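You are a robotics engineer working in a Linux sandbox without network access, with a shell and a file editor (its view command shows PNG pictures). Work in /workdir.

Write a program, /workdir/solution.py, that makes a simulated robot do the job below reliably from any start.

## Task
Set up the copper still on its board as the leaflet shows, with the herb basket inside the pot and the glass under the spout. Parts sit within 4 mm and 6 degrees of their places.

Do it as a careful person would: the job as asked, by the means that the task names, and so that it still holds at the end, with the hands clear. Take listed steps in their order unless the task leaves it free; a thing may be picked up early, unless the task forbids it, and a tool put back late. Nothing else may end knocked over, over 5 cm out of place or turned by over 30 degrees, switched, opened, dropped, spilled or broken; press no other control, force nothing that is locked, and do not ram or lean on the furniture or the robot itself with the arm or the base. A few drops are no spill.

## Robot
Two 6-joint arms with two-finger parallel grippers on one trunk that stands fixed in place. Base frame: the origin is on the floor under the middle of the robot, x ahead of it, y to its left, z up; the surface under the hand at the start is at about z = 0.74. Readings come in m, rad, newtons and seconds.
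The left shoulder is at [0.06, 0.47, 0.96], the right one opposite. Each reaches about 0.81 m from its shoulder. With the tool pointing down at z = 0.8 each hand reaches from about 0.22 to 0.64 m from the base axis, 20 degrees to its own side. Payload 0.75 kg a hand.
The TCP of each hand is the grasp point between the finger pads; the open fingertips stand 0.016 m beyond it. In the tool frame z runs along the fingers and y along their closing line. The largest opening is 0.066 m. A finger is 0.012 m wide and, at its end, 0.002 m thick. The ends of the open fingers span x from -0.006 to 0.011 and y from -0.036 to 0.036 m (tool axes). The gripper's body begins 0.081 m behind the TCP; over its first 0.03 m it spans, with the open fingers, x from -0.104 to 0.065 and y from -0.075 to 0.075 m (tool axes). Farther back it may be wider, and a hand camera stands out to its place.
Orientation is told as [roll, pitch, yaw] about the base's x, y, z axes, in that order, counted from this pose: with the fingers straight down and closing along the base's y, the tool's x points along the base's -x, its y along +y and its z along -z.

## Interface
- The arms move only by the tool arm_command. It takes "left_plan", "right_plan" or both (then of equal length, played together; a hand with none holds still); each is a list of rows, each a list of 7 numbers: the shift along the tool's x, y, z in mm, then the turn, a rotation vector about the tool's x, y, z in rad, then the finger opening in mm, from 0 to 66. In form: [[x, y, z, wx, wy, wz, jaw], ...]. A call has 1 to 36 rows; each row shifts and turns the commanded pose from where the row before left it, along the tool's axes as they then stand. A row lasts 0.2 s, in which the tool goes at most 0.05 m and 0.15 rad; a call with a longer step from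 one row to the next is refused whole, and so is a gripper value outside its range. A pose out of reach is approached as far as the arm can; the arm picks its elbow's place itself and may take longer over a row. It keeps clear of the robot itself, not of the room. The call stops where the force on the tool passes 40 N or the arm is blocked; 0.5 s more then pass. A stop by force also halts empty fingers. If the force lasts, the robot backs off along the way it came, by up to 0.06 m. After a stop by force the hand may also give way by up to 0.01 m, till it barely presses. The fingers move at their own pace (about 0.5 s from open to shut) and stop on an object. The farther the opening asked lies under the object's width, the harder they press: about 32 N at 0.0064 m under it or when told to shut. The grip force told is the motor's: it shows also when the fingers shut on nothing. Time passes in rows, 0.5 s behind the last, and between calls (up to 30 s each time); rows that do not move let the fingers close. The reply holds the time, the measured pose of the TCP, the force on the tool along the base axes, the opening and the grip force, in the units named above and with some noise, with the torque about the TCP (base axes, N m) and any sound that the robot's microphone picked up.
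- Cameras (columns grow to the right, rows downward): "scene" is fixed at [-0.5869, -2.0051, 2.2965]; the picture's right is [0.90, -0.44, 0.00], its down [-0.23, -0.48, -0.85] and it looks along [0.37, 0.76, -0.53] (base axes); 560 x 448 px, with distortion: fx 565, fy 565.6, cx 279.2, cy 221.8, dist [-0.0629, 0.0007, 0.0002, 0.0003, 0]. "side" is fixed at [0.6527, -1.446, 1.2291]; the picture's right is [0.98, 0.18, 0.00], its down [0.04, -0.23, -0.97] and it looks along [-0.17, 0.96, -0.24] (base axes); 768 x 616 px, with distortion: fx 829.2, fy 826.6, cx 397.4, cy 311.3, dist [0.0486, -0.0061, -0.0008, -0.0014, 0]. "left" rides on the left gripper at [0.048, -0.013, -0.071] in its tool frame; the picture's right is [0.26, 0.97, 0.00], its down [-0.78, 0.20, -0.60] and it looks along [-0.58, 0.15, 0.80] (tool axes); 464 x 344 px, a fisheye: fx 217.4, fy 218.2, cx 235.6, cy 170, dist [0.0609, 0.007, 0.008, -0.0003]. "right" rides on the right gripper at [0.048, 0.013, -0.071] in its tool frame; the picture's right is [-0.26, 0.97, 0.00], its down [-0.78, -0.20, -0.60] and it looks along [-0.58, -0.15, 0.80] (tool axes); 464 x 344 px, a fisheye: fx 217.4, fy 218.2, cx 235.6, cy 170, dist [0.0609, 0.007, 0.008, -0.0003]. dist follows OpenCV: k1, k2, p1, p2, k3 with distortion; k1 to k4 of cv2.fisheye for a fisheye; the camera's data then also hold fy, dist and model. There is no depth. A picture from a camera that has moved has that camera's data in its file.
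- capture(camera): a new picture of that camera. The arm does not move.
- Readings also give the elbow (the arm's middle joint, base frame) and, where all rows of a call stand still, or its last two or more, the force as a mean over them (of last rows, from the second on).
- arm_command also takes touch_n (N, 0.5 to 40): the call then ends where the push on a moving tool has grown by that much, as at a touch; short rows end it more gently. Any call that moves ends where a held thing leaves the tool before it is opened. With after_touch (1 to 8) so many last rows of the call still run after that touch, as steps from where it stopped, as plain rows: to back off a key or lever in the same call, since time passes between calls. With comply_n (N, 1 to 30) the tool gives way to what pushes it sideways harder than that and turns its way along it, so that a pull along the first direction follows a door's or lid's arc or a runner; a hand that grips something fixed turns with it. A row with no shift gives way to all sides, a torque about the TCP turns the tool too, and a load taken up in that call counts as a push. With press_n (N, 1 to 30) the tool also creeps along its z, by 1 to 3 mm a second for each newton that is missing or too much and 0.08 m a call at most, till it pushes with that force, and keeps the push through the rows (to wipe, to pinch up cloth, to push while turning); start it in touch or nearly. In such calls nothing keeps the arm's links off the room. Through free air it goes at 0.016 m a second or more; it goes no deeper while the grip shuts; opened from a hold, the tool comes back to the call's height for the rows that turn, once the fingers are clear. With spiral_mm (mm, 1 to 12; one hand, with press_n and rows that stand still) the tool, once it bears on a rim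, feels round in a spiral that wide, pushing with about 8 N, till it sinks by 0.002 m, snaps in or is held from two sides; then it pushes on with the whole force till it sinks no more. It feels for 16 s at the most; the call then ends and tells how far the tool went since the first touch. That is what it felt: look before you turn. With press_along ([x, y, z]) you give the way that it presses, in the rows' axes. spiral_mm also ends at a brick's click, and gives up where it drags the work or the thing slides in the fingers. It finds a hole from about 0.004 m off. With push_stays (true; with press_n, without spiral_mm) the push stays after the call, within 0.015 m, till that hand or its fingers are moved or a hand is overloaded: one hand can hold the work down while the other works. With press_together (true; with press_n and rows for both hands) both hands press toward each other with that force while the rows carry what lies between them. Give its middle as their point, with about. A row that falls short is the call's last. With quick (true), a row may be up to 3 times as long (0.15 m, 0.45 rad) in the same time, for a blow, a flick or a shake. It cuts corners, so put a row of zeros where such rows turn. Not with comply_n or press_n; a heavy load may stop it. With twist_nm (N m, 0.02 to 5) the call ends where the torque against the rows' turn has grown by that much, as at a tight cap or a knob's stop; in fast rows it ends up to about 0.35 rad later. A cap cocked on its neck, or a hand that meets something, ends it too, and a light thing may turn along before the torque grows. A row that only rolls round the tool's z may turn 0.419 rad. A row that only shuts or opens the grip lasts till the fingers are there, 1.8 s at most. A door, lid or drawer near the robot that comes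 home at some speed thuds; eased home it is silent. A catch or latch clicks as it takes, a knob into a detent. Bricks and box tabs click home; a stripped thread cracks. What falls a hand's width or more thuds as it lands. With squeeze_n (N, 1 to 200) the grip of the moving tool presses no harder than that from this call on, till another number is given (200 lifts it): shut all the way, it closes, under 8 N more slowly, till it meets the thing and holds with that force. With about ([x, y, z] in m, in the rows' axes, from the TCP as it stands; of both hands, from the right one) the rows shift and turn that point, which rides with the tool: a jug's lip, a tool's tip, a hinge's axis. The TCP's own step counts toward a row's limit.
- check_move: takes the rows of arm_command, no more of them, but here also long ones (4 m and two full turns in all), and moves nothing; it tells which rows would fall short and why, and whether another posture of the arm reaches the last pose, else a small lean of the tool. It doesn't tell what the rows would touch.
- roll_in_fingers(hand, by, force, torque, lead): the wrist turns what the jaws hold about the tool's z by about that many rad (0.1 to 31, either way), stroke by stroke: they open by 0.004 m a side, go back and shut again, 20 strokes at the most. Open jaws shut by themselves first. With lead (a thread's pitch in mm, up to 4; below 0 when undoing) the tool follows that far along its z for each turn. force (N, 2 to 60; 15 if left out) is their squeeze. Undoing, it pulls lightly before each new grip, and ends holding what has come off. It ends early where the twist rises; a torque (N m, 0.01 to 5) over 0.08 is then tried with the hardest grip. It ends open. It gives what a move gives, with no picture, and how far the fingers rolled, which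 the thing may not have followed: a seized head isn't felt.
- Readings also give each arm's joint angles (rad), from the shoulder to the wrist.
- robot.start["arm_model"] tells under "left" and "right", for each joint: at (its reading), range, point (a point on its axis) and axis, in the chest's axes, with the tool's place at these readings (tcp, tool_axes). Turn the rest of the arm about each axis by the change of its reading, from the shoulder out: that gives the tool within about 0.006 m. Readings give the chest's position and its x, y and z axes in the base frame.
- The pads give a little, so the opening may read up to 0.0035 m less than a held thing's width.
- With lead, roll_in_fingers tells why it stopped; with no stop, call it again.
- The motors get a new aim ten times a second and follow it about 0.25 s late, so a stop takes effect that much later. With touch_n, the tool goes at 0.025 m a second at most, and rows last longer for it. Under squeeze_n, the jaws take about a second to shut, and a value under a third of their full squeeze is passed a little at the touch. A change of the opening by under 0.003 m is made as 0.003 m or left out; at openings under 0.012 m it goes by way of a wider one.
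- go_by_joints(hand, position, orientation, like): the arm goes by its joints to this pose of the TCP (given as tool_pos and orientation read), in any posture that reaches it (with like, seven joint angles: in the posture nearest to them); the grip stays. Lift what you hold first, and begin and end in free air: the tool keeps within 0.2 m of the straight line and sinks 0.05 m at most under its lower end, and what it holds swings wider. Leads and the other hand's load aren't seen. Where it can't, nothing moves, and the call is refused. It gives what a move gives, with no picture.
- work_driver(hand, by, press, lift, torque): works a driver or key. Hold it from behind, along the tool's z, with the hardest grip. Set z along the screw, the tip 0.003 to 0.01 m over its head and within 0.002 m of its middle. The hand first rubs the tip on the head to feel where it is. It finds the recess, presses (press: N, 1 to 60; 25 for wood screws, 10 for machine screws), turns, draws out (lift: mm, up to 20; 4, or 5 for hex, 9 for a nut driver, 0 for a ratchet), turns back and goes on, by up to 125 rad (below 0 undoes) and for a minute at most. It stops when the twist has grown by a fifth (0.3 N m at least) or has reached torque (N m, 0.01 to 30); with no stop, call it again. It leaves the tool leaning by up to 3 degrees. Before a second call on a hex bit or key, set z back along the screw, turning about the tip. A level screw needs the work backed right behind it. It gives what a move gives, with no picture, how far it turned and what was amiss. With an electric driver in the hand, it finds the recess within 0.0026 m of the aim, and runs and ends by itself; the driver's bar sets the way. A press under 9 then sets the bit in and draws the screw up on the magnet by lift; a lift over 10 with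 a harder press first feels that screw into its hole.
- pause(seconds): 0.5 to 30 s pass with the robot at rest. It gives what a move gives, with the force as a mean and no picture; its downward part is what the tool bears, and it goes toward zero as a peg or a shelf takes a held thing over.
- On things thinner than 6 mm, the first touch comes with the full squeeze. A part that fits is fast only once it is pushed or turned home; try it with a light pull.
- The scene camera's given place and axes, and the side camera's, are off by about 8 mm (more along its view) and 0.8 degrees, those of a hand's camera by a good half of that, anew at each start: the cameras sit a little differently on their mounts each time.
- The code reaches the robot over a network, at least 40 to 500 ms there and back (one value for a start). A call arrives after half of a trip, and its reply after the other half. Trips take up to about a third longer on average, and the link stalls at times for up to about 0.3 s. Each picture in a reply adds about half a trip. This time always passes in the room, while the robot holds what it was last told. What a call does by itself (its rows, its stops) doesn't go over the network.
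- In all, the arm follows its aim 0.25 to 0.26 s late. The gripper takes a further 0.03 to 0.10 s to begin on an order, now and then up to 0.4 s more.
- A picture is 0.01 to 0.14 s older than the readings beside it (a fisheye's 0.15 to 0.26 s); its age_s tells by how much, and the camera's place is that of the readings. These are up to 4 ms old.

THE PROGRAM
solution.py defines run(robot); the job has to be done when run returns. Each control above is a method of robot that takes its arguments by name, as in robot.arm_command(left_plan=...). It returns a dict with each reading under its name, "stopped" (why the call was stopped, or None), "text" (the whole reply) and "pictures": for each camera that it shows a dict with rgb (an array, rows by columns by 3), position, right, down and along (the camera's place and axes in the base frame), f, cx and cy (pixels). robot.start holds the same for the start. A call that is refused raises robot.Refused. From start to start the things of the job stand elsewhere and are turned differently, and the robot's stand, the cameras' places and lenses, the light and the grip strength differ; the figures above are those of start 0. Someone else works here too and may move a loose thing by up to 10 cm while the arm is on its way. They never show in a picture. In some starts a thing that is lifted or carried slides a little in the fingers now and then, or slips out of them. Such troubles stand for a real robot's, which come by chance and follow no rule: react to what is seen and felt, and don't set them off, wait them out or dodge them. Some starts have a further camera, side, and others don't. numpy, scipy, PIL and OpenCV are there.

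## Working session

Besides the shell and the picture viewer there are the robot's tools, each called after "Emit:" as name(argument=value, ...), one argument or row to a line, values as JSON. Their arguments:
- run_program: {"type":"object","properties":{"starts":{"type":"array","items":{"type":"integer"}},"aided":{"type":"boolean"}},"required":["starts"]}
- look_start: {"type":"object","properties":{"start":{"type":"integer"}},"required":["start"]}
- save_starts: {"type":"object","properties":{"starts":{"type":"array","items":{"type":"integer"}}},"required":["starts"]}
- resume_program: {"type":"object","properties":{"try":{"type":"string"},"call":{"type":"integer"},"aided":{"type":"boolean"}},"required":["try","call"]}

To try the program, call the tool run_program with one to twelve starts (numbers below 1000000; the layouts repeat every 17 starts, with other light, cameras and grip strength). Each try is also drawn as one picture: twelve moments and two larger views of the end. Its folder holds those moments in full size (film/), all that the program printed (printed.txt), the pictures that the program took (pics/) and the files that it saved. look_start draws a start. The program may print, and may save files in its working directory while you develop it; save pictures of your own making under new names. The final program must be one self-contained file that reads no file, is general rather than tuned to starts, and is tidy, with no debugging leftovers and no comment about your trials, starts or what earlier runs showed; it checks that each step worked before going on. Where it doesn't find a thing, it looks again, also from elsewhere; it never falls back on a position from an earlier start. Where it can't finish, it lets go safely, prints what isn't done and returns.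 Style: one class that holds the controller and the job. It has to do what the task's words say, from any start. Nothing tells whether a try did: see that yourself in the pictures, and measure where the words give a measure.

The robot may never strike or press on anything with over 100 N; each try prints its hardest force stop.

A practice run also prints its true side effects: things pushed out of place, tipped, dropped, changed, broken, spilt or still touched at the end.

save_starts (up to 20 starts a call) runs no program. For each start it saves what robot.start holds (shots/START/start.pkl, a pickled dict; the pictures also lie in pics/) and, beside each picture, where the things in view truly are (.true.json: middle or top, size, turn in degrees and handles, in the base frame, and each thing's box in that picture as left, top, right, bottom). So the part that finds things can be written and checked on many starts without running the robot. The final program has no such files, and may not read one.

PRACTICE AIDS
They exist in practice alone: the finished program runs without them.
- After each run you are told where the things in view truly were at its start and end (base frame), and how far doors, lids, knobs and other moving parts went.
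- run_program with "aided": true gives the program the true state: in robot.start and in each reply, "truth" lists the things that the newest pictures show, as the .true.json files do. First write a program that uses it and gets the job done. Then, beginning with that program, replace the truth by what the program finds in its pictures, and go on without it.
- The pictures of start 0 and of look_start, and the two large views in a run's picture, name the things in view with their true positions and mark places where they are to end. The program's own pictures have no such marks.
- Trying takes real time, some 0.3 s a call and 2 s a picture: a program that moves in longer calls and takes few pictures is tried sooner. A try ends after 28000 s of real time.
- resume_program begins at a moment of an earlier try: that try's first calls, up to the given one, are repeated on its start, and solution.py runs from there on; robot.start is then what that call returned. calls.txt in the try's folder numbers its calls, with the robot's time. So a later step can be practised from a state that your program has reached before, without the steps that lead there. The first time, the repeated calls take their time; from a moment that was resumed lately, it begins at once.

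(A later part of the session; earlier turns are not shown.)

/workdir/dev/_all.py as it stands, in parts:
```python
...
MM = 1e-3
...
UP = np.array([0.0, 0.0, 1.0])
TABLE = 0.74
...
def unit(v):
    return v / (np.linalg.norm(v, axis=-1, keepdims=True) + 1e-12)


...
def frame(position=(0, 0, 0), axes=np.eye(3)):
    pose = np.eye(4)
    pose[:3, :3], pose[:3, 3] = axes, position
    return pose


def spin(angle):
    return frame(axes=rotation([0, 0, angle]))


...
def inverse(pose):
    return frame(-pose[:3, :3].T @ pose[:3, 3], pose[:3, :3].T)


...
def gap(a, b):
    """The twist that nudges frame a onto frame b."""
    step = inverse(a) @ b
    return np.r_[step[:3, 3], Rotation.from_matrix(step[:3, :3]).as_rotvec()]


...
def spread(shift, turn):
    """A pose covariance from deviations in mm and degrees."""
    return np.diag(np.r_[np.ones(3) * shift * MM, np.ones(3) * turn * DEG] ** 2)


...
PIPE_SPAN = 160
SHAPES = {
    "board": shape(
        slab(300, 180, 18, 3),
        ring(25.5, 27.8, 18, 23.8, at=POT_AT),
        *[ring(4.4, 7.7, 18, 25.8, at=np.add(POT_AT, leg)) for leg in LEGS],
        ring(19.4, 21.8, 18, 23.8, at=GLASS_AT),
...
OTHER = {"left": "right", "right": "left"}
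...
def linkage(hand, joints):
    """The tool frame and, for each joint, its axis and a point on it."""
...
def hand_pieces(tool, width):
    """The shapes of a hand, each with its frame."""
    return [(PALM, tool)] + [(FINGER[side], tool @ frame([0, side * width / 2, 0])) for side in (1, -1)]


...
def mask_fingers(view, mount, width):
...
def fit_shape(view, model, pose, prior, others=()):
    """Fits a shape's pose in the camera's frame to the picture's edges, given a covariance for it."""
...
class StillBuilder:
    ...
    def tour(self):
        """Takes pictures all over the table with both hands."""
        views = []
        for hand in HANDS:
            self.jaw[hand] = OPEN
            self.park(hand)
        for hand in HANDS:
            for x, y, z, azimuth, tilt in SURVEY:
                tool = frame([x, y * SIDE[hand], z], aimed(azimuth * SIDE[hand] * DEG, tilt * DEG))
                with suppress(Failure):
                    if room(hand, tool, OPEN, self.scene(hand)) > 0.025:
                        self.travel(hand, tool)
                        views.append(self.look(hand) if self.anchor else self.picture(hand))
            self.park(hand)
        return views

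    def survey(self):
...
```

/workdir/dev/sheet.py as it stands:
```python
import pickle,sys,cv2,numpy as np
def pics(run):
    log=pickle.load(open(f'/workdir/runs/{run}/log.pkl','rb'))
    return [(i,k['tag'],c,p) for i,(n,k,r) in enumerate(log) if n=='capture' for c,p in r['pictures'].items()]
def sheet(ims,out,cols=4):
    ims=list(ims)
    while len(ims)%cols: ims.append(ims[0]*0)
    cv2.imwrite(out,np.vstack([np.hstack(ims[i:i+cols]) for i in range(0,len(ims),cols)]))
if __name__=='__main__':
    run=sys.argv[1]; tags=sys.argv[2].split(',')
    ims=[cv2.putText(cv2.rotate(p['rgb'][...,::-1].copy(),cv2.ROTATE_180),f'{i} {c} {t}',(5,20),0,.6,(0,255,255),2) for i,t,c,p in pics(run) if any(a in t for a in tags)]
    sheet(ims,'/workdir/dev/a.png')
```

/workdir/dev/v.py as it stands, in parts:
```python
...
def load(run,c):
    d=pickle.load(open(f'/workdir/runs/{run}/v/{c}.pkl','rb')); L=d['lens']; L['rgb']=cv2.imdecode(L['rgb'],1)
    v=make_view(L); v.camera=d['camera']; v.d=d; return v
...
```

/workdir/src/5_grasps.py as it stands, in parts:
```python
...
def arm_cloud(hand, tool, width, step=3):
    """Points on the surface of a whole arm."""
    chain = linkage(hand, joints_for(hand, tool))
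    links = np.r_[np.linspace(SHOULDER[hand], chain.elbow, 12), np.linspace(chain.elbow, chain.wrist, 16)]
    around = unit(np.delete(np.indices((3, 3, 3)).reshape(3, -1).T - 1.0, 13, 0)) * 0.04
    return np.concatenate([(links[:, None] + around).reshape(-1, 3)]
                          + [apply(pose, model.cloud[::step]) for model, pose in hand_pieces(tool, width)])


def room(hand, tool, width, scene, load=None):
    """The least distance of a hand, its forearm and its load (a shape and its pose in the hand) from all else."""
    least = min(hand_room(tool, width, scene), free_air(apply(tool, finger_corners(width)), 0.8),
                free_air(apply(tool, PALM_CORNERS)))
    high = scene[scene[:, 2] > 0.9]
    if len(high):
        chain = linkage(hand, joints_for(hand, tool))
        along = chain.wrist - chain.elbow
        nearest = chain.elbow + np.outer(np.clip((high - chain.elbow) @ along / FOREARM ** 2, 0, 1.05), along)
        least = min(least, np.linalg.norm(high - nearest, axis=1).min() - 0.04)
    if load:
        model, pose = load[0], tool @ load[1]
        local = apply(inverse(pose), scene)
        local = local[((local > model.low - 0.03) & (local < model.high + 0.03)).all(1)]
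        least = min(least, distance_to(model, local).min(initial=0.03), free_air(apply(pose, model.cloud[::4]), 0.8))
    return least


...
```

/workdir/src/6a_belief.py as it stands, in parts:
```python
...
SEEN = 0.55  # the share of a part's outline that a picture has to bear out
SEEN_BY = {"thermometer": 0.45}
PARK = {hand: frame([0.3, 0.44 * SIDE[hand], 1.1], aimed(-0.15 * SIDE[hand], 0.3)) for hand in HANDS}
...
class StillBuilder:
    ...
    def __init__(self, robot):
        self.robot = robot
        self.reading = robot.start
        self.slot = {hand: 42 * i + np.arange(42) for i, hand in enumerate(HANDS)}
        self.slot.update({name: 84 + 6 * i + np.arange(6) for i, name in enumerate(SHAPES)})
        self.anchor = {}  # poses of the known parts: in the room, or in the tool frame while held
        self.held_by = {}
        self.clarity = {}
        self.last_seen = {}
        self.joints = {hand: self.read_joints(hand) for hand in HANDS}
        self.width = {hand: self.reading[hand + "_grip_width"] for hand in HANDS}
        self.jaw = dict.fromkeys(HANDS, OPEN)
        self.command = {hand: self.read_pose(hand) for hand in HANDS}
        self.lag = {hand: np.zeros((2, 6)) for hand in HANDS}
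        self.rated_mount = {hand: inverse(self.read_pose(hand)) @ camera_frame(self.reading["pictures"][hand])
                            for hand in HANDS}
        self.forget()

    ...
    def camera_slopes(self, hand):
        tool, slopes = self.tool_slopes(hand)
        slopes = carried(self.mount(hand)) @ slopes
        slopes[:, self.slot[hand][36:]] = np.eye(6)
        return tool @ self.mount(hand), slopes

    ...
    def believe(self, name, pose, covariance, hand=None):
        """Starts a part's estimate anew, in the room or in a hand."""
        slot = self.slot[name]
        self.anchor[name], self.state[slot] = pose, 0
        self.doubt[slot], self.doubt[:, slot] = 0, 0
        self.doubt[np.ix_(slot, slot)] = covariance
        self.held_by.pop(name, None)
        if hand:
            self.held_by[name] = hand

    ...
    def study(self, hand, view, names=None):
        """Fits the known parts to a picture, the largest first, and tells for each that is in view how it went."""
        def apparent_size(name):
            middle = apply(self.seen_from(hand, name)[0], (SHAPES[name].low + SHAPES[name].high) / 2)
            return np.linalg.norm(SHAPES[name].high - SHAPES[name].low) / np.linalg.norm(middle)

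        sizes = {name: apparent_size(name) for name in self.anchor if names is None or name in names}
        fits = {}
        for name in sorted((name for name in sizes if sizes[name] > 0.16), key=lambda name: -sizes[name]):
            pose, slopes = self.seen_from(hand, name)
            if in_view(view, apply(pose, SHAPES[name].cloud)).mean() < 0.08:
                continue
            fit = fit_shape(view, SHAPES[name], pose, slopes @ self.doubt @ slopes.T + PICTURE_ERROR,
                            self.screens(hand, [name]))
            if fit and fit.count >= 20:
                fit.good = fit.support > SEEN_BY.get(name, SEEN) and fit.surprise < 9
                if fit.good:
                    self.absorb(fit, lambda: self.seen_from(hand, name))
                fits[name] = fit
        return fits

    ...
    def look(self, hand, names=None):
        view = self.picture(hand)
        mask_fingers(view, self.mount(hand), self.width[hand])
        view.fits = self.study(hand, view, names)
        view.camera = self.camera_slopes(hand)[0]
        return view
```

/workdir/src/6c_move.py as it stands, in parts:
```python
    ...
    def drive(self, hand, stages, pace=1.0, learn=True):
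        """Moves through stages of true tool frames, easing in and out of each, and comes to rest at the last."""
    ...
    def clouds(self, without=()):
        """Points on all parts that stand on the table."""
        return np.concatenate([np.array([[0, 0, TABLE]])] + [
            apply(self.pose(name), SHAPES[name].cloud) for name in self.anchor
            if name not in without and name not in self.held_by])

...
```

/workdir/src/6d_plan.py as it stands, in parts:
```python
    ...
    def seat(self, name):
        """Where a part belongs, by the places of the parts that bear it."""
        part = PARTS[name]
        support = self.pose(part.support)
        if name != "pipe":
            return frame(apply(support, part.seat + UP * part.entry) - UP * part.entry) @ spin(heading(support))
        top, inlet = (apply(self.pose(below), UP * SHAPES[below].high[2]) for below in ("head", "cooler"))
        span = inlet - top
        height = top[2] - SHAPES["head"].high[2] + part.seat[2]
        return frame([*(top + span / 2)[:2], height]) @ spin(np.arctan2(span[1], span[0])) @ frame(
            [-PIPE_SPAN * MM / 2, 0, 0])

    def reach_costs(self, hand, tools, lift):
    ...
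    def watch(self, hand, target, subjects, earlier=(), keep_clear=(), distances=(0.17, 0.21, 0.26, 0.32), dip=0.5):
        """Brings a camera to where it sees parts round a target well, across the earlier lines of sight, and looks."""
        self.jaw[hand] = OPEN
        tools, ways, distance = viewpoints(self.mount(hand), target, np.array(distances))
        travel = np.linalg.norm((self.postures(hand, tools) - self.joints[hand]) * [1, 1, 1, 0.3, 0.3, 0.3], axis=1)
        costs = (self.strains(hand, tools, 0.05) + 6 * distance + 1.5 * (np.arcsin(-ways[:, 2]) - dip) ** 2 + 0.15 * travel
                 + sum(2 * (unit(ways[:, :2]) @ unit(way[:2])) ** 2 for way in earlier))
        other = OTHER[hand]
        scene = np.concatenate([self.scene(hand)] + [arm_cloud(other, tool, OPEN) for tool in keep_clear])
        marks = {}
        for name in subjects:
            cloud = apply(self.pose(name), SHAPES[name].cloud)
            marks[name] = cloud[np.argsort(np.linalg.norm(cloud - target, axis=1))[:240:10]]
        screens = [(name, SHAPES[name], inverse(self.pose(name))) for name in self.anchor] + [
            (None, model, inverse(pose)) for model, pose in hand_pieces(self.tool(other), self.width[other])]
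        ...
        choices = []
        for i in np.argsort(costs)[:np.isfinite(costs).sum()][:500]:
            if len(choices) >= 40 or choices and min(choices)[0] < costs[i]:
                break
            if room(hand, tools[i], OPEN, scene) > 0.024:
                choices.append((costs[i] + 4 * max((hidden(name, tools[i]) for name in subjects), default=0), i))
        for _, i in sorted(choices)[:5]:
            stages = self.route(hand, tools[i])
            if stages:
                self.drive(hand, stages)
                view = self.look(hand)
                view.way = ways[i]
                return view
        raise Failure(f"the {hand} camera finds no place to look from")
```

View /workdir/start0/pics/000_side.png

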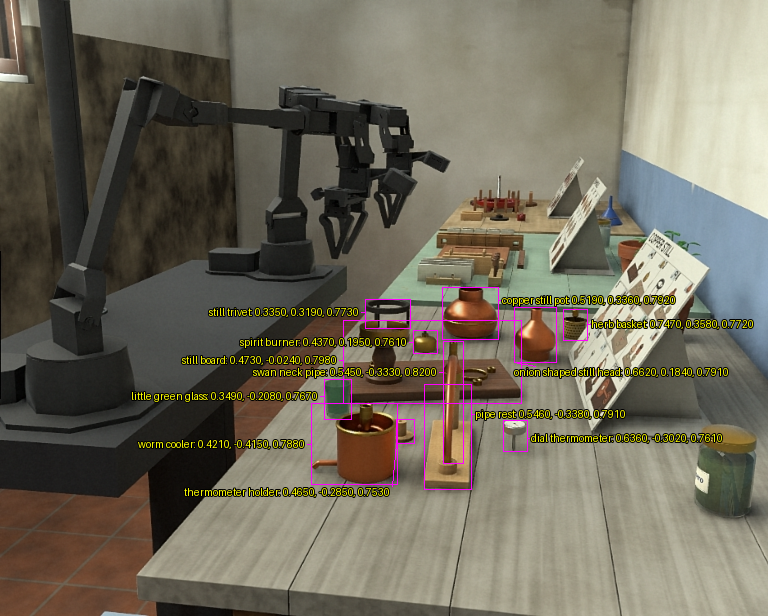

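```bash
cd /workdir; cat dev/truth.py; ls runs/012_start12 runs/012_start12/film; python dev/sum.py 012 30 | cut -c1-400
```

```text
NAMES={'still board':'board','spirit burner':'burner','still trivet':'trivet','copper still pot':'pot','herb basket':'basket','onion shaped still head':'head','little green glass':'glass','worm cooler':'cooler','swan neck pipe':'pipe','dial thermometer':'thermometer','thermometer holder':'holder','pipe rest':'rest'}
def true_poses(things):
    out={}
    for t in things:
        n=NAMES.get(t['name'])
        if n is None: continue
        c=t.get('centre') or t['middle']
        T=frame([*c[:2],c[2]-t['size'][2]/2])@spin(np.radians(t['yaw']))
        out[n]=T@frame({'cooler':[0,.018,0],'pipe':[-.0755,0,0]}.get(n,[0,0,0]))
    return out
runs/012_start12:
calls.txt
film
film.png
log.txt
pics
printed.txt
solution.py
st
v

runs/012_start12/film:
00_0s.png
01_61s.png
02_125s.png
03_208s.png
04_314s.png
05_481s.png
06_682s.png
07_996s.png
08_1168s.png
09_1440s.png
10_1694s.png
11_2048s.png
## 012_start12
   Traceback (most recent call last):
     File "solution.py", line 1962, in run
       try: B.build()
            ~~~~~~~^^
     File "solution.py", line 1876, in build
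       self.install(name)
       ~~~~~~~~~~~~^^^^^^
     File "solution.py", line 1917, in g
       try: r=f(B,*a,**k)
              ~^^^^^^^^^^
     File "solution.py", line 1869, in install
       raise Failure(f"the {name} is not in its place")
   <run_path>.Failure: the pipe is not in its place
  46 burn 80s low1 slide1 sup61/73 (-0.0 -0.2 -0.4) 46:l30
  81 triv 59s low1 slide0 sup70/78 (0.4 0.2 -0.9) yaw -0.3 81:l23
  116 pot 52s low1 slide0 sup60/66 (-0.0 1.0 1.1) 116:l37
  149 bask 67s low1 slide0 sup52/71 (0.1 -0.3 -0.7) 149:l38
  191 head 57s low1 slide0 sup62/73 (0.3 -0.2 1.5) 191:l45; 218:MOVED basket (2.0 0.0 0.0)
  227 glas 71s low1 slide1 sup60/69 (0.4 -0.5 -0.7) 227:r15
  273 cool 83s low2 slide0 sup67/72 (-0.5 -0.1 0.9) yaw 0.1 273:r15
  333 pipe 1482s low0 slide0 sup47/55  333:r68; 342:pipe is not where it was; 345:FIND; 351:r68; 363:pipe is not where it was; 366:!heard: thud']; 366:FIND; 368:MOVED rest (-2.0 -11.0 0.0); 420:pipe is nowhere to be seen; 422:FIND; 476:pipe is nowhere to be seen; 478:FIND; 532:pipe is nowhere to be seen; 534:FIND; 588:pipe is nowhere to be seen; 590:FIND; 644:pipe is nowhere to be seen; 646:FIND; 
   982 2048 END wall 1775
## 012_start13
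   Traceback (most recent call last):
     File "solution.py", line 1962, in run
       try: B.build()
            ~~~~~~~^^
     File "solution.py", line 1876, in build
       self.install(name)
       ~~~~~~~~~~~~^^^^^^
     File "solution.py", line 1917, in g
       try: r=f(B,*a,**k)
              ~^^^^^^^^^^
     File "solution.py", line 1869, in install
       raise Failure(f"the {name} is not in its place")
   <run_path>.Failure: the glass is not in its place
  46 burn 103s low1 slide1 sup55/66 (0.6 -0.8 -0.4) 46:l15; 69:!right hand out of reach, approached ; 69:right arm was stopped
  94 triv 89s low2 slide0 sup69/76 (0.5 -0.5 -0.9) yaw 0.0 94:l8
  161 pot 54s low1 slide0 sup54/66 (-1.0 0.3 0.7) 161:l23
  194 bask 157s low1 slide0 sup50/58 (-1.1 -0.6 0.0) 194:l68; 200:basket is not where it was; 203:FIND; 209:l67; 214:basket is not where it was; 217:FIND; 223:l67; 228:basket is not where it was; 231:FIND; 237:l67
  283 head 178s low6 slide1 sup51/66 (-0.5 0.7 2.0) 283:l30; 366:head does not go into its seat
  425 glas 1753s low3 slide1 sup21/60 (-0.0 0.8 10.7) 425:r7; 493:glass is not where it was; 498:FIND; 552:glass is nowhere to be seen; 554:FIND; 608:glass is nowhere to be seen; 610:FIND; 664:glass is nowhere to be seen; 666:FIND; 720:glass is nowhere to be seen; 722:FIND; 776:glass is nowhere to be seen; 778:FIND; 832:glass is nowhere to be seen; 834:FIND; 888:glass is nowhere to be seen; 890:FI
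   1173 2434 END wall 2091
## 012_start16
   Traceback (most recent call last):
     File "solution.py", line 1962, in run
       try: B.build()
            ~~~~~~~^^
     File "solution.py", line 1876, in build
       self.install(name)
       ~~~~~~~~~~~~^^^^^^
     File "solution.py", line 1917, in g
       try: r=f(B,*a,**k)
              ~^^^^^^^^^^
     File "solution.py", line 1869, in install
       raise Failure(f"the {name} is not in its place")
   <run_path>.Failure: the cooler is not in its place
  46 burn 80s low1 slide1 sup60/74 (0.1 -0.8 -0.2) 46:l30
  86 triv 95s low2 slide0 sup68/76 (-0.0 -0.7 -0.8) yaw -0.1 86:l22
  139 pot 86s low1 slide0 sup56/66 (0.5 -0.8 0.8) 139:l30
  196 bask 76s low1 slide0 sup57/69 (0.9 -0.8 -0.7) 196:l37
  239 head 112s low3 slide0 sup64/68 (0.3 -0.2 1.7) 239:l37
  316 glas 77s low1 slide1 sup54/66 (-0.8 1.2 1.9) 316:r7
  364 cool 1723s low0 slide0 sup55/63  372:r22; 385:!the held thing left the tool; the co; 385:right arm was stopped; 388:FIND; 390:MOVED holder (-2.0 43.0 0.0); 442:cooler is nowhere to be seen; 444:FIND; 498:cooler is nowhere to be seen; 500:FIND; 554:cooler is nowhere to be seen; 556:FIND; 610:cooler is nowhere to be seen; 612:FIND; 666:cooler is nowhere to be seen; 668:FIND; 722:cooler is nowh
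   1060 2353 END wall 1996
## 012_start6
   Traceback (most recent call last):
     File "solution.py", line 1962, in run
       try: B.build()
            ~~~~~~~^^
     File "solution.py", line 1876, in build
       self.install(name)
       ~~~~~~~~~~~~^^^^^^
     File "solution.py", line 1917, in g
       try: r=f(B,*a,**k)
              ~^^^^^^^^^^
     File "solution.py", line 1869, in install
       raise Failure(f"the {name} is not in its place")
   <run_path>.Failure: the glass is not in its place
  46 burn 72s low1 slide1 sup51/63 (-0.5 0.8 -0.6) 46:l45
  82 triv 83s low1 slide0 sup75/79 (0.5 -0.3 -0.7) yaw -0.0 82:l37
  132 pot 67s low1 slide0 sup55/70 (0.1 -1.3 0.8) 132:l45
  173 bask 81s low1 slide0 sup45/67 (1.0 0.5 -1.2) 173:r37
  225 head 81s low1 slide0 sup59/74 (-0.5 -0.2 1.9) 225:l52
  273 glas 307s low0 slide0 sup49/56  273:r38; 284:glass is not where it was; 288:FIND; 294:r37; 302:glass is not where it was; 305:FIND; 311:r38; 319:glass is not where it was; 322:FIND; 328:r37; 336:glass is not where it was; 339:FIND; 345:r38; 353:glass is not where it was; 356:FIND; 362:r38; 372:glass is not where it was; 375:FIND; 381:r37; 390:glass is not where it was; 393:FIND
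   399 791 END wall 762
```

```bash
cd /workdir; awk '$1>=283 && $1<=335' runs/012_start13/log.txt | cut -c1-230; echo ...; awk '$1>=425 && $1<=497' runs/012_start13/log.txt | cut -c1-230
```

```text
283 t503  look r pot83 bask73 rest89 pipe79 | seat (-1.1 -0.6 0.0) lean 0.4 | true z882 tilt 0 d(1.7 -2.8 -0.3)
283 t503 ===== head wall 513
283 t503 PICK left head tilt 30 at (0.0 0.0 92.0) from (52.9 41.0 74.0) q (-0.0 0.4 1.9 0.7 0.6 -1.4)
286 t517  look l boar90 head73 pot76 triv85 lean 0.1 | true z740 tilt 0 d(5.7 -1.8 0.1)
288 t519  look l head72 boar89 triv82 burn67 lean 0.1 | true z740 tilt 0 d(5.7 -1.8 0.1)
291 t522  look l head66 boar85 triv80 burn?50 lean 0.1 | true z740 tilt 0 d(5.7 -1.8 0.1)
294 t526  look l head66 boar91 triv84 lean 0.1 | true z740 tilt 0 d(5.6 -1.8 0.1)
295 t527   jaw l 0 -> 20.7 F 32.8
297 t529  look l head70 boar88 triv85 burn72 | grip (0.3 -0.3 92.0) w20.7 lean 0.3 | true z757 tilt 0 d(5.5 -1.8 0.6)
297 t529 INSERT left head
300 t539  look l head65 boar73 cool74 | grip (0.4 -0.3 92.0) w20.7 | seat (0.3 -0.6 36.3) lean 0.1 | true z942 tilt 0 d(1.2 -1.7 1.0)
302 t545  look r boar74 pot73 head61 bask63 rest72 pipe77 | grip (0.5 -0.5 91.8) w20.7 | seat (-0.5 -1.6 36.6) lean 0.1 | true z942 tilt 1 d(1.4 -1.8 1.3)
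302 t545   watch az 21 dip 4 d 0.17
307 t551  look l head60 boar69 cool72 | grip (0.4 -0.4 91.9) w20.7 | seat (-0.6 -0.6 22.7) lean 0.3 | true z927 tilt 1 d(1.4 -1.8 2.4)
310 t563  look r pot64 head64 bask72 | grip (0.4 -0.4 91.9) w20.7 | seat (-1.1 -1.4 22.6) lean 0.3 | true z928 tilt 1 d(0.9 -2.5 1.4)
310 t563   watch az 111 dip 4 d 0.17
313 t566  look l head62 boar70 cool75 | grip (0.3 -0.3 92.0) w20.7 | seat (-0.7 0.7 19.6) lean 0.3 | true z925 tilt 1 d(1.2 -2.5 1.4)
314 t566  look r pot57 head?51 bask?44 | grip (0.3 -0.3 92.0) w20.7 | seat (-0.7 0.7 19.5) lean 0.3 | true z925 tilt 1 d(1.2 -2.5 1.3)
319 t572  look l head66 boar75 cool74 | grip (0.3 -0.3 92.1) w20.7 | seat (-0.2 -0.4 20.3) lean 0.3 | true z926 tilt 1 d(0.8 -2.6 1.1)
320 t572  look r pot58 head?52 bask59 | grip (0.3 -0.3 92.1) w20.7 | seat (-0.2 -0.4 20.3) lean 0.3 | true z926 tilt 1 d(0.8 -2.6 1.1)
320 t572 LOWER left head
322 t574  look l head67 boar73 cool75 | grip (0.2 -0.2 92.2) w20.7 | seat (0.2 -0.5 15.0) lean 0.6 | true z920 tilt 1 d(0.1 -2.6 1.8)
323 t574  look r pot63 head62 | grip (-0.0 -0.1 92.4) w20.7 | seat (0.9 -0.9 14.2) lean 0.6 | true z920 tilt 1 d(0.9 -3.0 1.0)
325 t577  look l head64 boar71 cool76 | grip (0.3 -0.3 92.1) w20.7 | seat (-0.3 0.0 2.9) lean 1.4 | true z908 tilt 1 d(-0.3 -1.1 1.8)
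326 t577  look r pot67 head69 | grip (0.1 -0.2 92.3) w20.7 | seat (0.4 -0.4 2.3) lean 1.3 | true z908 tilt 1 d(0.4 -1.5 1.1)
329 t580  look l head64 boar74 cool76 | grip (0.2 -0.2 92.1) w20.7 | seat (-0.7 0.8 21.8) lean 0.2 | true z928 tilt 0 d(1.2 -2.4 0.7)
330 t580  look r pot71 head59 bask62 | grip (0.2 -0.2 92.1) w20.7 | seat (-0.4 0.4 21.7) lean 0.3 | true z928 tilt 1 d(1.5 -2.8 0.6)
332 t582  look l head66 boar76 cool71 | grip (0.3 -0.3 92.1) w20.7 | seat (-0.2 0.1 19.2) lean 0.2 | true z925 tilt 1 d(1.7 -2.1 1.1)
333 t582  look r pot65 head58 bask?51 | grip (0.3 -0.2 92.1) w20.7 | seat (-0.1 -0.2 18.8) lean 0.2 | true z925 tilt 1 d(1.8 -2.3 0.7)
333 t582 LOWER left head
335 t584  look l head66 boar74 cool70 | grip (0.2 -0.2 92.1) w20.7 | seat (0.3 -1.0 13.0) lean 0.1 | true z919 tilt 1 d(1.2 -3.2 0.8)
...
425 t681  look r pot85 head77 | seat (-0.5 0.7 2.0) lean 0.9 | true z908 tilt 0 d(1.2 -2.5 1.2)
425 t681 ===== glass wall 743
425 t681 PICK right glass tilt 7 at (0.0 0.0 46.0) from (30.0 -8.0 74.0) q (1.0 0.7 1.5 0.0 1.1 0.2)
427 t696    drive r 1 err (3.8 0.4 4.3) 0.3deg F(-2.5 -6.2 -3.6)
428 t696  look r boar86 pot87 head67 rest86 triv72 glas76 ther72 hold90 lean 0.0 | true z740 tilt 0 d(0.0 -1.5 0.5)
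429 t698    drive r 1 err (4.2 4.6 5.0) 1.4deg F(6.2 8.8 0.5)
430 t698  look r boar57 pot?44 triv?13 rest57 glas?21 ther?30 hold?37 lean 0.0 | true z740 tilt 0 d(0.0 -1.5 0.5)
431 t698  look r boar75/6 pot70 triv80 rest86 glas65 ther60 hold85 lean 0.0 | true z740 tilt 0 d(-0.9 -1.5 0.6)
432 t700    drive r 1 err (3.9 2.7 2.4) 0.6deg F(5.1 7.4 -0.7)
434 t702  look r boar56 triv79 glas?54 ther76 hold89 lean 0.0 | true z740 tilt 0 d(-0.7 -1.6 0.6)
435 t702  look r boar89 triv83 glas59 ther75 hold87 lean 0.0 | true z740 tilt 0 d(0.5 -1.8 0.8)
438 t705  look r boar93 glas?49 triv91 ther72 burn73 hold91 lean 0.0 | true z740 tilt 0 d(0.6 -1.7 0.8)
439 t705  look r boar91 glas64 triv82 ther72 burn66 hold89 lean 0.1 | true z740 tilt 0 d(0.0 -2.0 1.1)
444 t713   jaw r 0 -> 41.1 F 32.9
446 t714  look r boar90 glas78 triv87 rest88 ther79 hold88 | grip (-0.6 -0.9 44.3) w41.1 lean 0.5 | true z759 tilt 0 d(0.2 -2.4 2.4)
446 t714 INSERT right glass
449 t725  look r boar72 pot57 glas64 triv80 ther79 | grip (-0.5 -1.0 44.5) w41.1 | seat (0.1 2.9 25.6) lean 0.9 | true z782 tilt 1 d(1.3 -1.3 2.1)
451 t733  look l boar77 pot63 triv86 burn68 glas64 | grip (-0.6 -1.1 44.8) w41.1 | seat (0.9 2.3 26.0) lean 0.7 | true z782 tilt 1 d(1.1 -1.9 2.5)
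451 t733   watch az -81 dip 15 d 0.32
456 t738  look r boar?54 pot82 triv78 glas62 ther79 | grip (-0.5 -1.0 44.6) w41.1 | seat (0.3 -0.4 14.2) lean 0.1 | true z770 tilt 0 d(1.5 -1.6 2.7)
458 t747  look l boar80 pot89 head57 triv76 pipe82 glas61 ther65 | grip (-0.6 -1.0 44.7) w41.1 | seat (0.1 -0.5 14.7) lean 0.1 | true z771 tilt 0 d(1.3 -2.6 2.2)
458 t747   watch az -40 dip 46 d 0.32
460 t748  look r boar?54 triv82 glas70 ther76 | grip (-0.5 -1.0 44.6) w41.1 | seat (-0.6 -0.1 9.8) lean 0.1 | true z766 tilt 0 d(1.6 -2.2 2.3)
461 t748  look l boar80 pot86 head57 triv75 pipe77 glas55 ther62 | grip (-0.5 -1.0 44.7) w41.1 | seat (-0.7 0.0 9.7) lean 0.1 | true z766 tilt 0 d(1.5 -2.1 2.2)
461 t748 LOWER right glass
462 t751    drive r 1 err (1.1 0.8 7.7) 0.8deg F(4.5 4.6 5.8)
463 t751  look r boar64 triv79 glas?45 ther79 | grip (-0.5 -1.0 44.7) w41.1 | seat (1.3 1.5 6.6) lean 0.5 | true z763 tilt 1 d(1.5 -1.6 2.1)
464 t751  look l boar81 pot87 head?49 triv72 pipe81 glas58 | grip (-0.8 -1.3 44.9) w41.1 | seat (-0.1 1.7 6.4) lean 1.0 | true z763 tilt 1 d(0.1 -1.4 1.9)
469 t757  look r boar67 triv76 glas65 ther81 | grip (-0.5 -1.0 44.5) w41.1 | seat (-2.1 1.0 11.9) lean 0.3 | true z768 tilt 1 d(1.1 -2.2 2.4)
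470 t757  look l boar80 pot88 head56 triv73 pipe71 glas62 ther73 | grip (-0.5 -1.0 44.5) w41.1 | seat (-2.2 0.8 11.8) lean 0.5 | true z768 tilt 1 d(-0.0 -2.3 2.4)
475 t763  look r boar?48 triv82 glas67 ther70 | grip (-0.4 -1.0 44.4) w41.1 | seat (0.7 0.4 7.9) lean 0.2 | true z764 tilt 0 d(1.9 -1.7 2.4)
476 t763  look l boar81 pot90 head55 triv74 pipe78 glas?52 | grip (-0.4 -1.0 44.4) w41.1 | seat (0.7 0.4 7.9) lean 0.2 | true z764 tilt 0 d(1.9 -1.7 2.4)
476 t763 LOWER right glass
478 t765  look r boar65 triv83 glas?41 ther75 | grip (-0.4 -1.0 44.4) w41.1 | seat (1.7 0.5 2.3) lean 0.3 | true z758 tilt 0 d(1.9 -2.6 2.8)
479 t765  look l boar82 pot91 head57 triv76 pipe79 glas60 | grip (-0.4 -1.1 44.2) w41.1 | seat (1.3 0.5 2.4) lean 0.1 | true z758 tilt 0 d(1.6 -2.6 2.9)
484 t771  look r boar70 triv81 glas60 ther80 | grip (-0.4 -1.0 44.3) w41.1 | seat (-0.1 0.6 10.6) lean 0.4 | true z767 tilt 0 d(1.1 -2.6 2.1)
485 t771  look l boar83 pot90 head59 triv76 pipe72 glas63 | grip (-0.4 -1.1 44.5) w41.1 | seat (-0.3 0.6 10.4) lean 0.4 | true z767 tilt 0 d(0.9 -2.6 1.9)
485 t771 LOWER right glass
487 t773  look r boar66 triv85 glas?47 ther83 | grip (-0.4 -1.1 44.5) w41.1 | seat (0.8 0.6 2.1) lean 0.3 | true z759 tilt 0 d(1.0 -2.5 1.6)
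488 t773  look l boar82 pot91 head?55 triv77 pipe74 glas?54 | grip (-0.4 -1.1 44.5) w41.1 | seat (0.8 0.6 2.1) lean 0.3 | true z759 tilt 0 d(1.0 -2.5 1.6)
491 t777  look r boar67 triv80 glas?47 ther75 | grip (-0.4 -1.1 44.5) w41.1 | seat (0.0 0.9 10.7) lean 0.1 | true z767 tilt 1 d(1.2 -2.2 2.2)
492 t777  look r boar71 triv83 glas?49 ther76 | grip (-0.4 -1.1 44.5) w41.1 | seat (-0.0 0.8 10.7) lean 0.0 | true z767 tilt 1 d(1.2 -2.3 2.3)
493 t777  look r boar71 triv83 glas?49 ther76 | grip (-0.4 -1.1 44.5) w41.1 | seat (-0.0 0.8 10.7) lean 0.0 | true z767 tilt 1 d(1.2 -2.3 2.3)
493 t777   FAIL in insert Lost('the glass is not where it was')
493 t777   FAIL in advance Lost('the glass is not where it was')
493 t777 RECOVER
494 t779   jaw l 66 -> 65.9 F 0.0
496 t786   jaw r 55 -> 55.1 F 0.0
```

```bash
cd /workdir; export OMP_NUM_THREADS=1 OPENBLAS_NUM_THREADS=1; cat > dev/s1.py <<'E'
from lib import *
import os
rows=[]
for run in ['012_start12','012_start13','012_start16','012_start6']:
    DR=pickle.load(open(f'runs/{run}/st/drives.pkl','rb'))
    for d in DR:
        if 'q1' not in d or d['n']>500: continue
        for k in (2,3):
            f=f'runs/{run}/v/{d["n"]+k}.pkl'
            if os.path.exists(f):
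                v=pickle.load(open(f,'rb'))
                if v['hand']==d['hand'] and v['fits']:
                    a,b=linkage(d['hand'],d['q1']).tool,linkage(d['hand'],v['joints'][d['hand']]).tool
                    g=gap(a,b); rows.append((np.linalg.norm(g[:3])*1e3,np.degrees(np.linalg.norm(g[3:])),np.mean([x[0] for x in v['fits'].values()]),d['n']+k,int(run[9:])))
                break
r=np.array(rows); print(len(r)); print(np.percentile(r[:,0],[50,80,90,95,99])); print(r[np.argsort(-r[:,0])[:25]])
E
python dev/s1.py; sed -n 425,432p runs/012_start13/calls.txt | cut -c1-250
```

```text
661
[  0.56   0.94   1.89   2.84 252.44]
[[344.9   76.33   0.77 402.    16.  ]
 [343.32  76.05   0.77 458.    16.  ]
 [340.62  77.16   0.77 436.    12.  ]
 [339.48  76.75   0.77 380.    12.  ]
 [339.21  77.8    0.76 492.    12.  ]
 [293.97   8.22   0.69 347.    12.  ]
 [292.52   7.79   0.42 368.    12.  ]
 [225.73   8.87   0.66 390.    16.  ]
 [  5.65   0.62   0.67 307.    13.  ]
 [  5.29   0.28   0.67 389.     6.  ]
 [  4.98   0.81   0.79 249.    16.  ]
 [  4.84   0.28   0.8  278.    16.  ]
 [  4.78   0.58   0.71 434.    13.  ]
 [  4.31   0.7    0.84 204.    16.  ]
 [  4.29   0.68   0.74 308.    12.  ]
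 [  4.28   0.79   0.73 199.    12.  ]
 [  3.77   0.51   0.75  85.    13.  ]
 [  3.74   0.34   0.77 116.    16.  ]
 [  3.62   0.35   0.76 105.    13.  ]
 [  3.58   0.11   0.72 350.    13.  ]
 [  3.57   0.47   0.73 185.     6.  ]
 [  3.57   0.44   0.74 122.    13.  ]
 [  3.52   0.81   0.83 111.     6.  ]
 [  3.47   0.36   0.83  89.    12.  ]
 [  3.44   0.41   0.79 298.    16.  ]]
425 681.2 s capture
426 690.2 s arm_command
427 695.7 s arm_command
428 695.7 s capture
429 697.9 s arm_command
430 698.0 s capture
431 698.1 s capture
432 700.1 s arm_command
```

```bash
cd /workdir; export OMP_NUM_THREADS=1 OPENBLAS_NUM_THREADS=1; cat > dev/s1.py <<'E'
from lib import *
import os,re
for run in ['012_start12','012_start13','012_start16','012_start6']:
    rows=[]
    calls={int(l.split()[0]):(float(l.split()[1]),l.split()[3]) for l in open(f'runs/{run}/calls.txt') if l[0].isdigit()}
    DR=pickle.load(open(f'runs/{run}/st/drives.pkl','rb'))
    for d,e in zip(DR,DR[1:]):
        if 'q1' not in d or d['n']>400: continue
        n=d['n']+1
        if calls[n+1][1]=='capture' and os.path.exists(f'runs/{run}/v/{n+1}.pkl'):
            v=pickle.load(open(f'runs/{run}/v/{n+1}.pkl','rb'))
            if v['hand']==d['hand']:
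                h=d['hand']; a,b=linkage(h,d['q1']).tool,linkage(h,v['joints'][h]).tool
                later=[x for x in DR if x['hand']==h and x['n']>d['n']]
                c=linkage(h,later[0]['q0']).tool if later else b
                rows.append((np.linalg.norm(gap(a,b)[:3])*1e3,np.linalg.norm(gap(b,c)[:3])*1e3,calls[n+1][0]-calls[n][0],v['lens']['age_s'],n,d['pace'],*(v['joints'][h]-d['q1'])*1e3))
    r=np.array(rows); print(run,len(r),np.percentile(r[:,0],[50,80,90,95,99]),np.percentile(r[:,1],[50,80,90,95,99]),np.median(r[:,2:4],0)); print(r[np.argsort(-r[:,0])[:5]])
E
python dev/s1.py
```

```text
012_start12 112 [0.46 0.66 0.77 0.85 1.1 ] [0.   0.76 1.25 1.49 2.41] [0.1  0.19]
[[  1.14   0.     0.     0.18 157.     0.5    0.19  -1.84   2.75   0.61   1.94  -0.65]
 [  1.11   0.     0.1    0.2  397.     1.     1.36  -2.84   2.89   2.09  -0.83   1.67]
 [  1.06   0.     0.     0.18 151.     1.    -0.27  -2.64   3.9    1.64   0.62   1.32]
 [  1.06   0.     0.     0.2  161.     0.5   -0.28  -2.08   2.53   1.35   1.85  -0.24]
 [  0.97   0.     0.1    0.2  122.     0.5    0.1   -2.12   2.51   4.01   1.32  -2.28]]
012_start13 105 [0.53 0.72 0.83 0.92 1.09] [0.   0.8  1.16 1.55 2.08] [0.1  0.22]
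[[  1.28   0.     0.1    0.23  59.     0.5    3.5   -0.31  -1.01  -1.98   3.27   6.06]
 [  1.09   0.67   0.1    0.21 159.     0.5    1.92   0.94  -1.99   0.04   0.78   3.18]
 [  1.05   0.99   0.1    0.22 109.     0.75   1.67   2.69  -5.43  -0.1    3.82   2.28]
 [  1.     0.     0.     0.22 121.     0.5    1.92   2.62  -5.23  -1.11   3.63   3.33]
 [  0.95   0.     0.1    0.22 126.     0.5    2.07   3.04  -5.7   -1.39   5.04   2.51]]
012_start16 103 [0.55 0.81 1.02 1.21 1.36] [0.   0.93 1.2  1.73 2.2 ] [0.2  0.19]
[[  1.57   0.     0.2    0.18  98.     0.5    2.29  -0.98   1.16   0.16   6.6    2.5 ]
 [  1.36   2.01   0.2    0.17 237.     0.5   -0.74   0.62  -1.65   0.     8.95  -1.16]
 [  1.35   0.     0.2    0.2  209.     0.5   -0.05   3.39  -6.54  -0.56   2.     0.93]
 [  1.24   0.     0.2    0.17 200.     1.     0.93   4.1   -7.65  -0.43   3.78   2.77]
 [  1.22   0.     0.2    0.2  198.     1.     1.41   3.67  -7.8   -1.16   3.45   2.6 ]]
012_start6 103 [0.44 0.66 0.76 0.85 0.98] [0.   0.71 1.11 1.3  2.05] [0.1  0.17]
[[  1.26   0.     0.1    0.15 122.     0.5   -0.44   2.4   -5.75  -1.52   1.19   1.34]
 [  0.99   0.     0.     0.18 277.     1.     0.22  -0.29   2.49   2.07  -0.78  -0.97]
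 [  0.91   0.     0.1    0.16  49.     1.     2.44  -0.5    1.85  -1.5    1.78   2.04]
 [  0.88   0.     0.1    0.16  51.     0.5    2.47  -0.23   1.18  -2.89   1.33   2.74]
 [  0.88   0.     0.1    0.15  88.     0.5    2.31  -0.81  -0.56   0.1    2.28  -0.4 ]]
```

```bash
cd /workdir; export OMP_NUM_THREADS=1 OPENBLAS_NUM_THREADS=1; cat > dev/s2.py <<'E'
from v import *
import os
rng=np.random.default_rng(0); R={}
for run in sys.argv[1:]:
    cs=sorted(int(os.path.basename(f)[:-4]) for f in glob.glob(f'/workdir/runs/{run}/v/*.pkl'))
    for c in [c for c in cs if c<384][::2]:
        v=load(run,c); d=v.d; mask_fingers(v,d['mount'],d['width'][d['hand']]); back=inverse(v.camera); o=OTHER[d['hand']]
        for n in d['fits']:
            if n=='board' or (n!=d['active'] and rng.random()<.7): continue
            others=[(SHAPES[m],back@Q,.0003) for m,Q in d['poses'].items() if m!=n]+[(m,back@p,.002) for m,p in hand_pieces(d['tools'][o],d['width'][o])]
            P=d['poses'][n]; a=rng.uniform(0,6.28); out=[]
            for dist,prior in ((0,spread(.7,.4)),(rng.uniform(.012,.08),spread(.7,.4)),(rng.uniform(.02,.08),spread([4,4,.7],[.4,.4,4]))):
                f=fit_shape(v,SHAPES[n],back@frame([dist*np.cos(a),dist*np.sin(a),0])@P,prior,others)
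                out.append(f.support if f and f.count>=20 and f.surprise<9 else np.nan)
            R.setdefault(n,[]).append(out)
for n,r in R.items():
    r=np.array(r); print(n,len(r),'true',np.nanpercentile(r[:,0],[0,3,10,50]),'moved',np.nanpercentile(r[:,1],[50,90,97,100]),'moved loose',np.nanpercentile(r[:,2],[50,90,97,100]))
E
cd dev; (python s2.py 012_start12 012_start6 > /tmp/a.txt &  python s2.py 012_start13 012_start16 > /tmp/b.txt; wait); cat /tmp/a.txt /tmp/b.txt
```

```text
burner 29 true [0.55 0.55 0.56 0.79] moved [0.16 0.3  0.38 0.38] moved loose [0.26 0.39 0.52 0.65]
basket 27 true [0.42 0.45 0.51 0.71] moved [0.28 0.44 0.51 0.64] moved loose [0.36 0.48 0.62 0.75]
pot 40 true [0.52 0.56 0.68 0.82] moved [0.19 0.3  0.43 0.7 ] moved loose [0.34 0.64 0.77 0.85]
pipe 21 true [0.45 0.52 0.6  0.93] moved [0.22 0.44 0.48 0.5 ] moved loose [0.44 0.74 0.89 0.9 ]
head 39 true [0.63 0.65 0.71 0.8 ] moved [0.19 0.25 0.31 0.37] moved loose [0.23 0.39 0.77 0.81]
trivet 34 true [0.71 0.74 0.78 0.85] moved [0.22 0.38 0.44 0.52] moved loose [0.35 0.78 0.85 0.88]
glass 35 true [0.7  0.72 0.74 0.81] moved [0.1  0.25 0.29 0.31] moved loose [0.2  0.57 0.75 0.82]
holder 5 true [0.88 0.88 0.89 0.91] moved [0.36 0.4  0.4  0.4 ] moved loose [0.37 0.66 0.78 0.84]
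cooler 20 true [0.68 0.68 0.72 0.78] moved [0.23 0.39 0.54 0.62] moved loose [0.35 0.76 0.76 0.77]
rest 18 true [0.43 0.44 0.48 0.79] moved [0.29 0.45 0.53 0.6 ] moved loose [0.39 0.49 0.5  0.5 ]
thermometer 5 true [0.63 0.63 0.64 0.67] moved [0.24 0.32 0.34 0.35] moved loose [0.22 0.38 0.41 0.42]
burner 29 true [0.59 0.61 0.66 0.78] moved [0.19 0.34 0.41 0.49] moved loose [0.32 0.49 0.62 0.86]
glass 17 true [0.72 0.74 0.79 0.92] moved [0.16 0.28 0.32 0.34] moved loose [0.29 0.44 0.71 0.93]
pipe 21 true [0.8  0.8  0.8  0.91] moved [0.31 0.4  0.42 0.44] moved loose [0.64 0.88 0.9  0.91]
pot 43 true [0.64 0.67 0.71 0.78] moved [0.24 0.41 0.44 0.46] moved loose [0.32 0.82 0.88 0.89]
trivet 33 true [0.73 0.73 0.75 0.82] moved [0.17 0.32 0.39 0.47] moved loose [0.3  0.78 0.82 0.84]
head 45 true [0.59 0.64 0.69 0.78] moved [0.22 0.31 0.36 0.39] moved loose [0.31 0.4  0.43 0.89]
rest 22 true [0.62 0.66 0.75 0.87] moved [0.38 0.48 0.52 0.56] moved loose [0.5  0.68 0.71 0.74]
cooler 20 true [0.49 0.52 0.62 0.79] moved [0.27 0.44 0.56 0.65] moved loose [0.4  0.68 0.83 0.87]
basket 33 true [0.46 0.51 0.55 0.69] moved [0.26 0.41 0.47 0.47] moved loose [0.34 0.65 0.77 0.77]
thermometer 3 true [0.84 0.84 0.84 0.84] moved [0.12 0.22 0.24 0.25] moved loose [0.16 0.37 0.4  0.42]
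holder 7 true [0.84 0.85 0.86 0.89] moved [0.25 0.36 0.38 0.39] moved loose [0.36 0.7  0.79 0.84]
```

```bash
cd /workdir; python - <<'E'
import re
def sub(f,a,b,n=1):
    s=open(f).read(); assert a in s,(f,a); open(f,'w').write(s.replace(a,b) if n==0 else s.replace(a,b,n))
# ---- geometry of arms
sub('src/5_grasps.py','13, 0)) * 0.04','13, 0)) * LINK_RADIUS')
sub('src/5_grasps.py','axis=1).min() - 0.04)','axis=1).min() - LINK_RADIUS)')
sub('src/3_arm.py','CROOK = ','LINK_RADIUS = 0.052\nCROOK = ')
# ---- belief
sub('src/6a_belief.py','SEEN_BY = {"thermometer": 0.45}','SEEN_BY = {"thermometer": 0.47, "basket": 0.5}')
sub('src/6a_belief.py','''        self.last_seen = {}
''','''        self.last_seen = {}
        self.suspicion = dict.fromkeys(SHAPES, 0.0)  # grows while pictures do not bear a part out
        self.searches = dict.fromkeys(SHAPES, 0)
        self.unsafe = np.zeros((0, 3))
        self.done = set()
''')
sub('src/6a_belief.py','''        self.anchor[name], self.state[slot] = pose, 0
''','''        self.anchor[name], self.state[slot], self.suspicion[name] = pose, 0, 0.0
''')
sub('src/6a_belief.py','fit.good = fit.support > SEEN_BY.get(name, SEEN) and fit.surprise < 9','fit.good = fit.support > SEEN_BY.get(name, SEEN) - 0.05 * (fit.doubt < 3) and fit.surprise < 9')
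sub('src/6a_belief.py','''        view.camera = self.camera_slopes(hand)[0]
        return view
''','''        view.camera = self.camera_slopes(hand)[0]
        if any(fit.support > 0.7 for fit in view.fits.values()):
            for name, fit in view.fits.items():
                self.suspicion[name] = max(self.suspicion[name] + (0.45 - fit.support) * min(fit.count / 50, 1), 0)
        return view
''')
sub('src/6c_move.py','[np.array([[0, 0, TABLE]])] + [','[[UP * TABLE], self.unsafe] + [')
# ---- plan
sub('src/6d_plan.py','''        return frame([*(top + span / 2)[:2], height]) @ spin(np.arctan2(span[1], span[0])) @ frame(
            [-PIPE_SPAN * MM / 2, 0, 0])
''','''        return frame([*(top + 0.3 * span)[:2], height]) @ spin(np.arctan2(span[1], span[0])) @ frame(
            [-0.3 * PIPE_SPAN * MM, 0, 0])
''')
sub('src/6d_plan.py','''                 + sum(2 * (unit(ways[:, :2]) @ unit(way[:2])) ** 2 for way in earlier))''','''                 + sum(2 * (unit(ways[:, :2]) @ unit(way[:2])) ** 2 + 2 * np.exp(10 * (ways @ way - 1))
                       for way in earlier))''')
sub('src/6d_plan.py','''            if stages:
                self.drive(hand, stages)
                view = self.look(hand)
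                view.way = ways[i]
                return view
''','''            with suppress(Failure):
                if stages:
                    self.drive(hand, stages)
                    view = self.look(hand)
                    view.way = ways[i]
                    return view
''')
E
grep -n "def rate_place" -A3 src/6b_find.py | head; cat dev/d2.py | head -40
```

```text
4:    def rate_place(self, name, pose, views, slack):
5-        """Fits a part near a pose in the views that show it best. Gives their support and the fitted pose."""
6-        model, shown = SHAPES[name], []
7-        for view in views:
from lib import *
import re
def load(d):
    st,V=pickle.load(open(d+'/survey.pkl','rb')); views=[]
    for h,p,j,g in V:
        v=make_view(p); v.hand,v.joints=h,j; views.append(v)
    return StillBuilder(NS(start=st)),views
def report(B,T):
    G=T['board']@inverse(B.pose('board')) if 'board' in B.anchor else np.eye(4); out=[]
    for n in COLOUR_OF:
        if n not in B.anchor: out.append(n.upper()+' MISSING'); continue
        if n not in T: continue
        P=B.pose(n) if n=='board' else G@B.pose(n); e=np.linalg.norm(P[:3,3]-T[n][:3,3])*1e3; a=np.degrees(wrapped(heading(P)-heading(T[n]),PERIOD[n])) if n in PERIOD else 0
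        out.append((n.upper() if n!='board' and (e>4 or abs(a)>5) else n[:4])+f' {e:.1f}'+(f'/{a:.0f}' if n in PERIOD else ''))
    return ', '.join(out)
if __name__=='__main__':
  for d in sys.argv[1:]:
    B,views=load(d); t=time.time(); s=int(d.split('start')[1])
    try: B.make_sense(views,views[:3]+views[10:13])
    except Failure as e: print(e)
    print(s,'%.0fs'%(time.time()-t),report(B,layout(s%17)),{k:round(v) for k,v in B.clarity.items()},flush=True)
```

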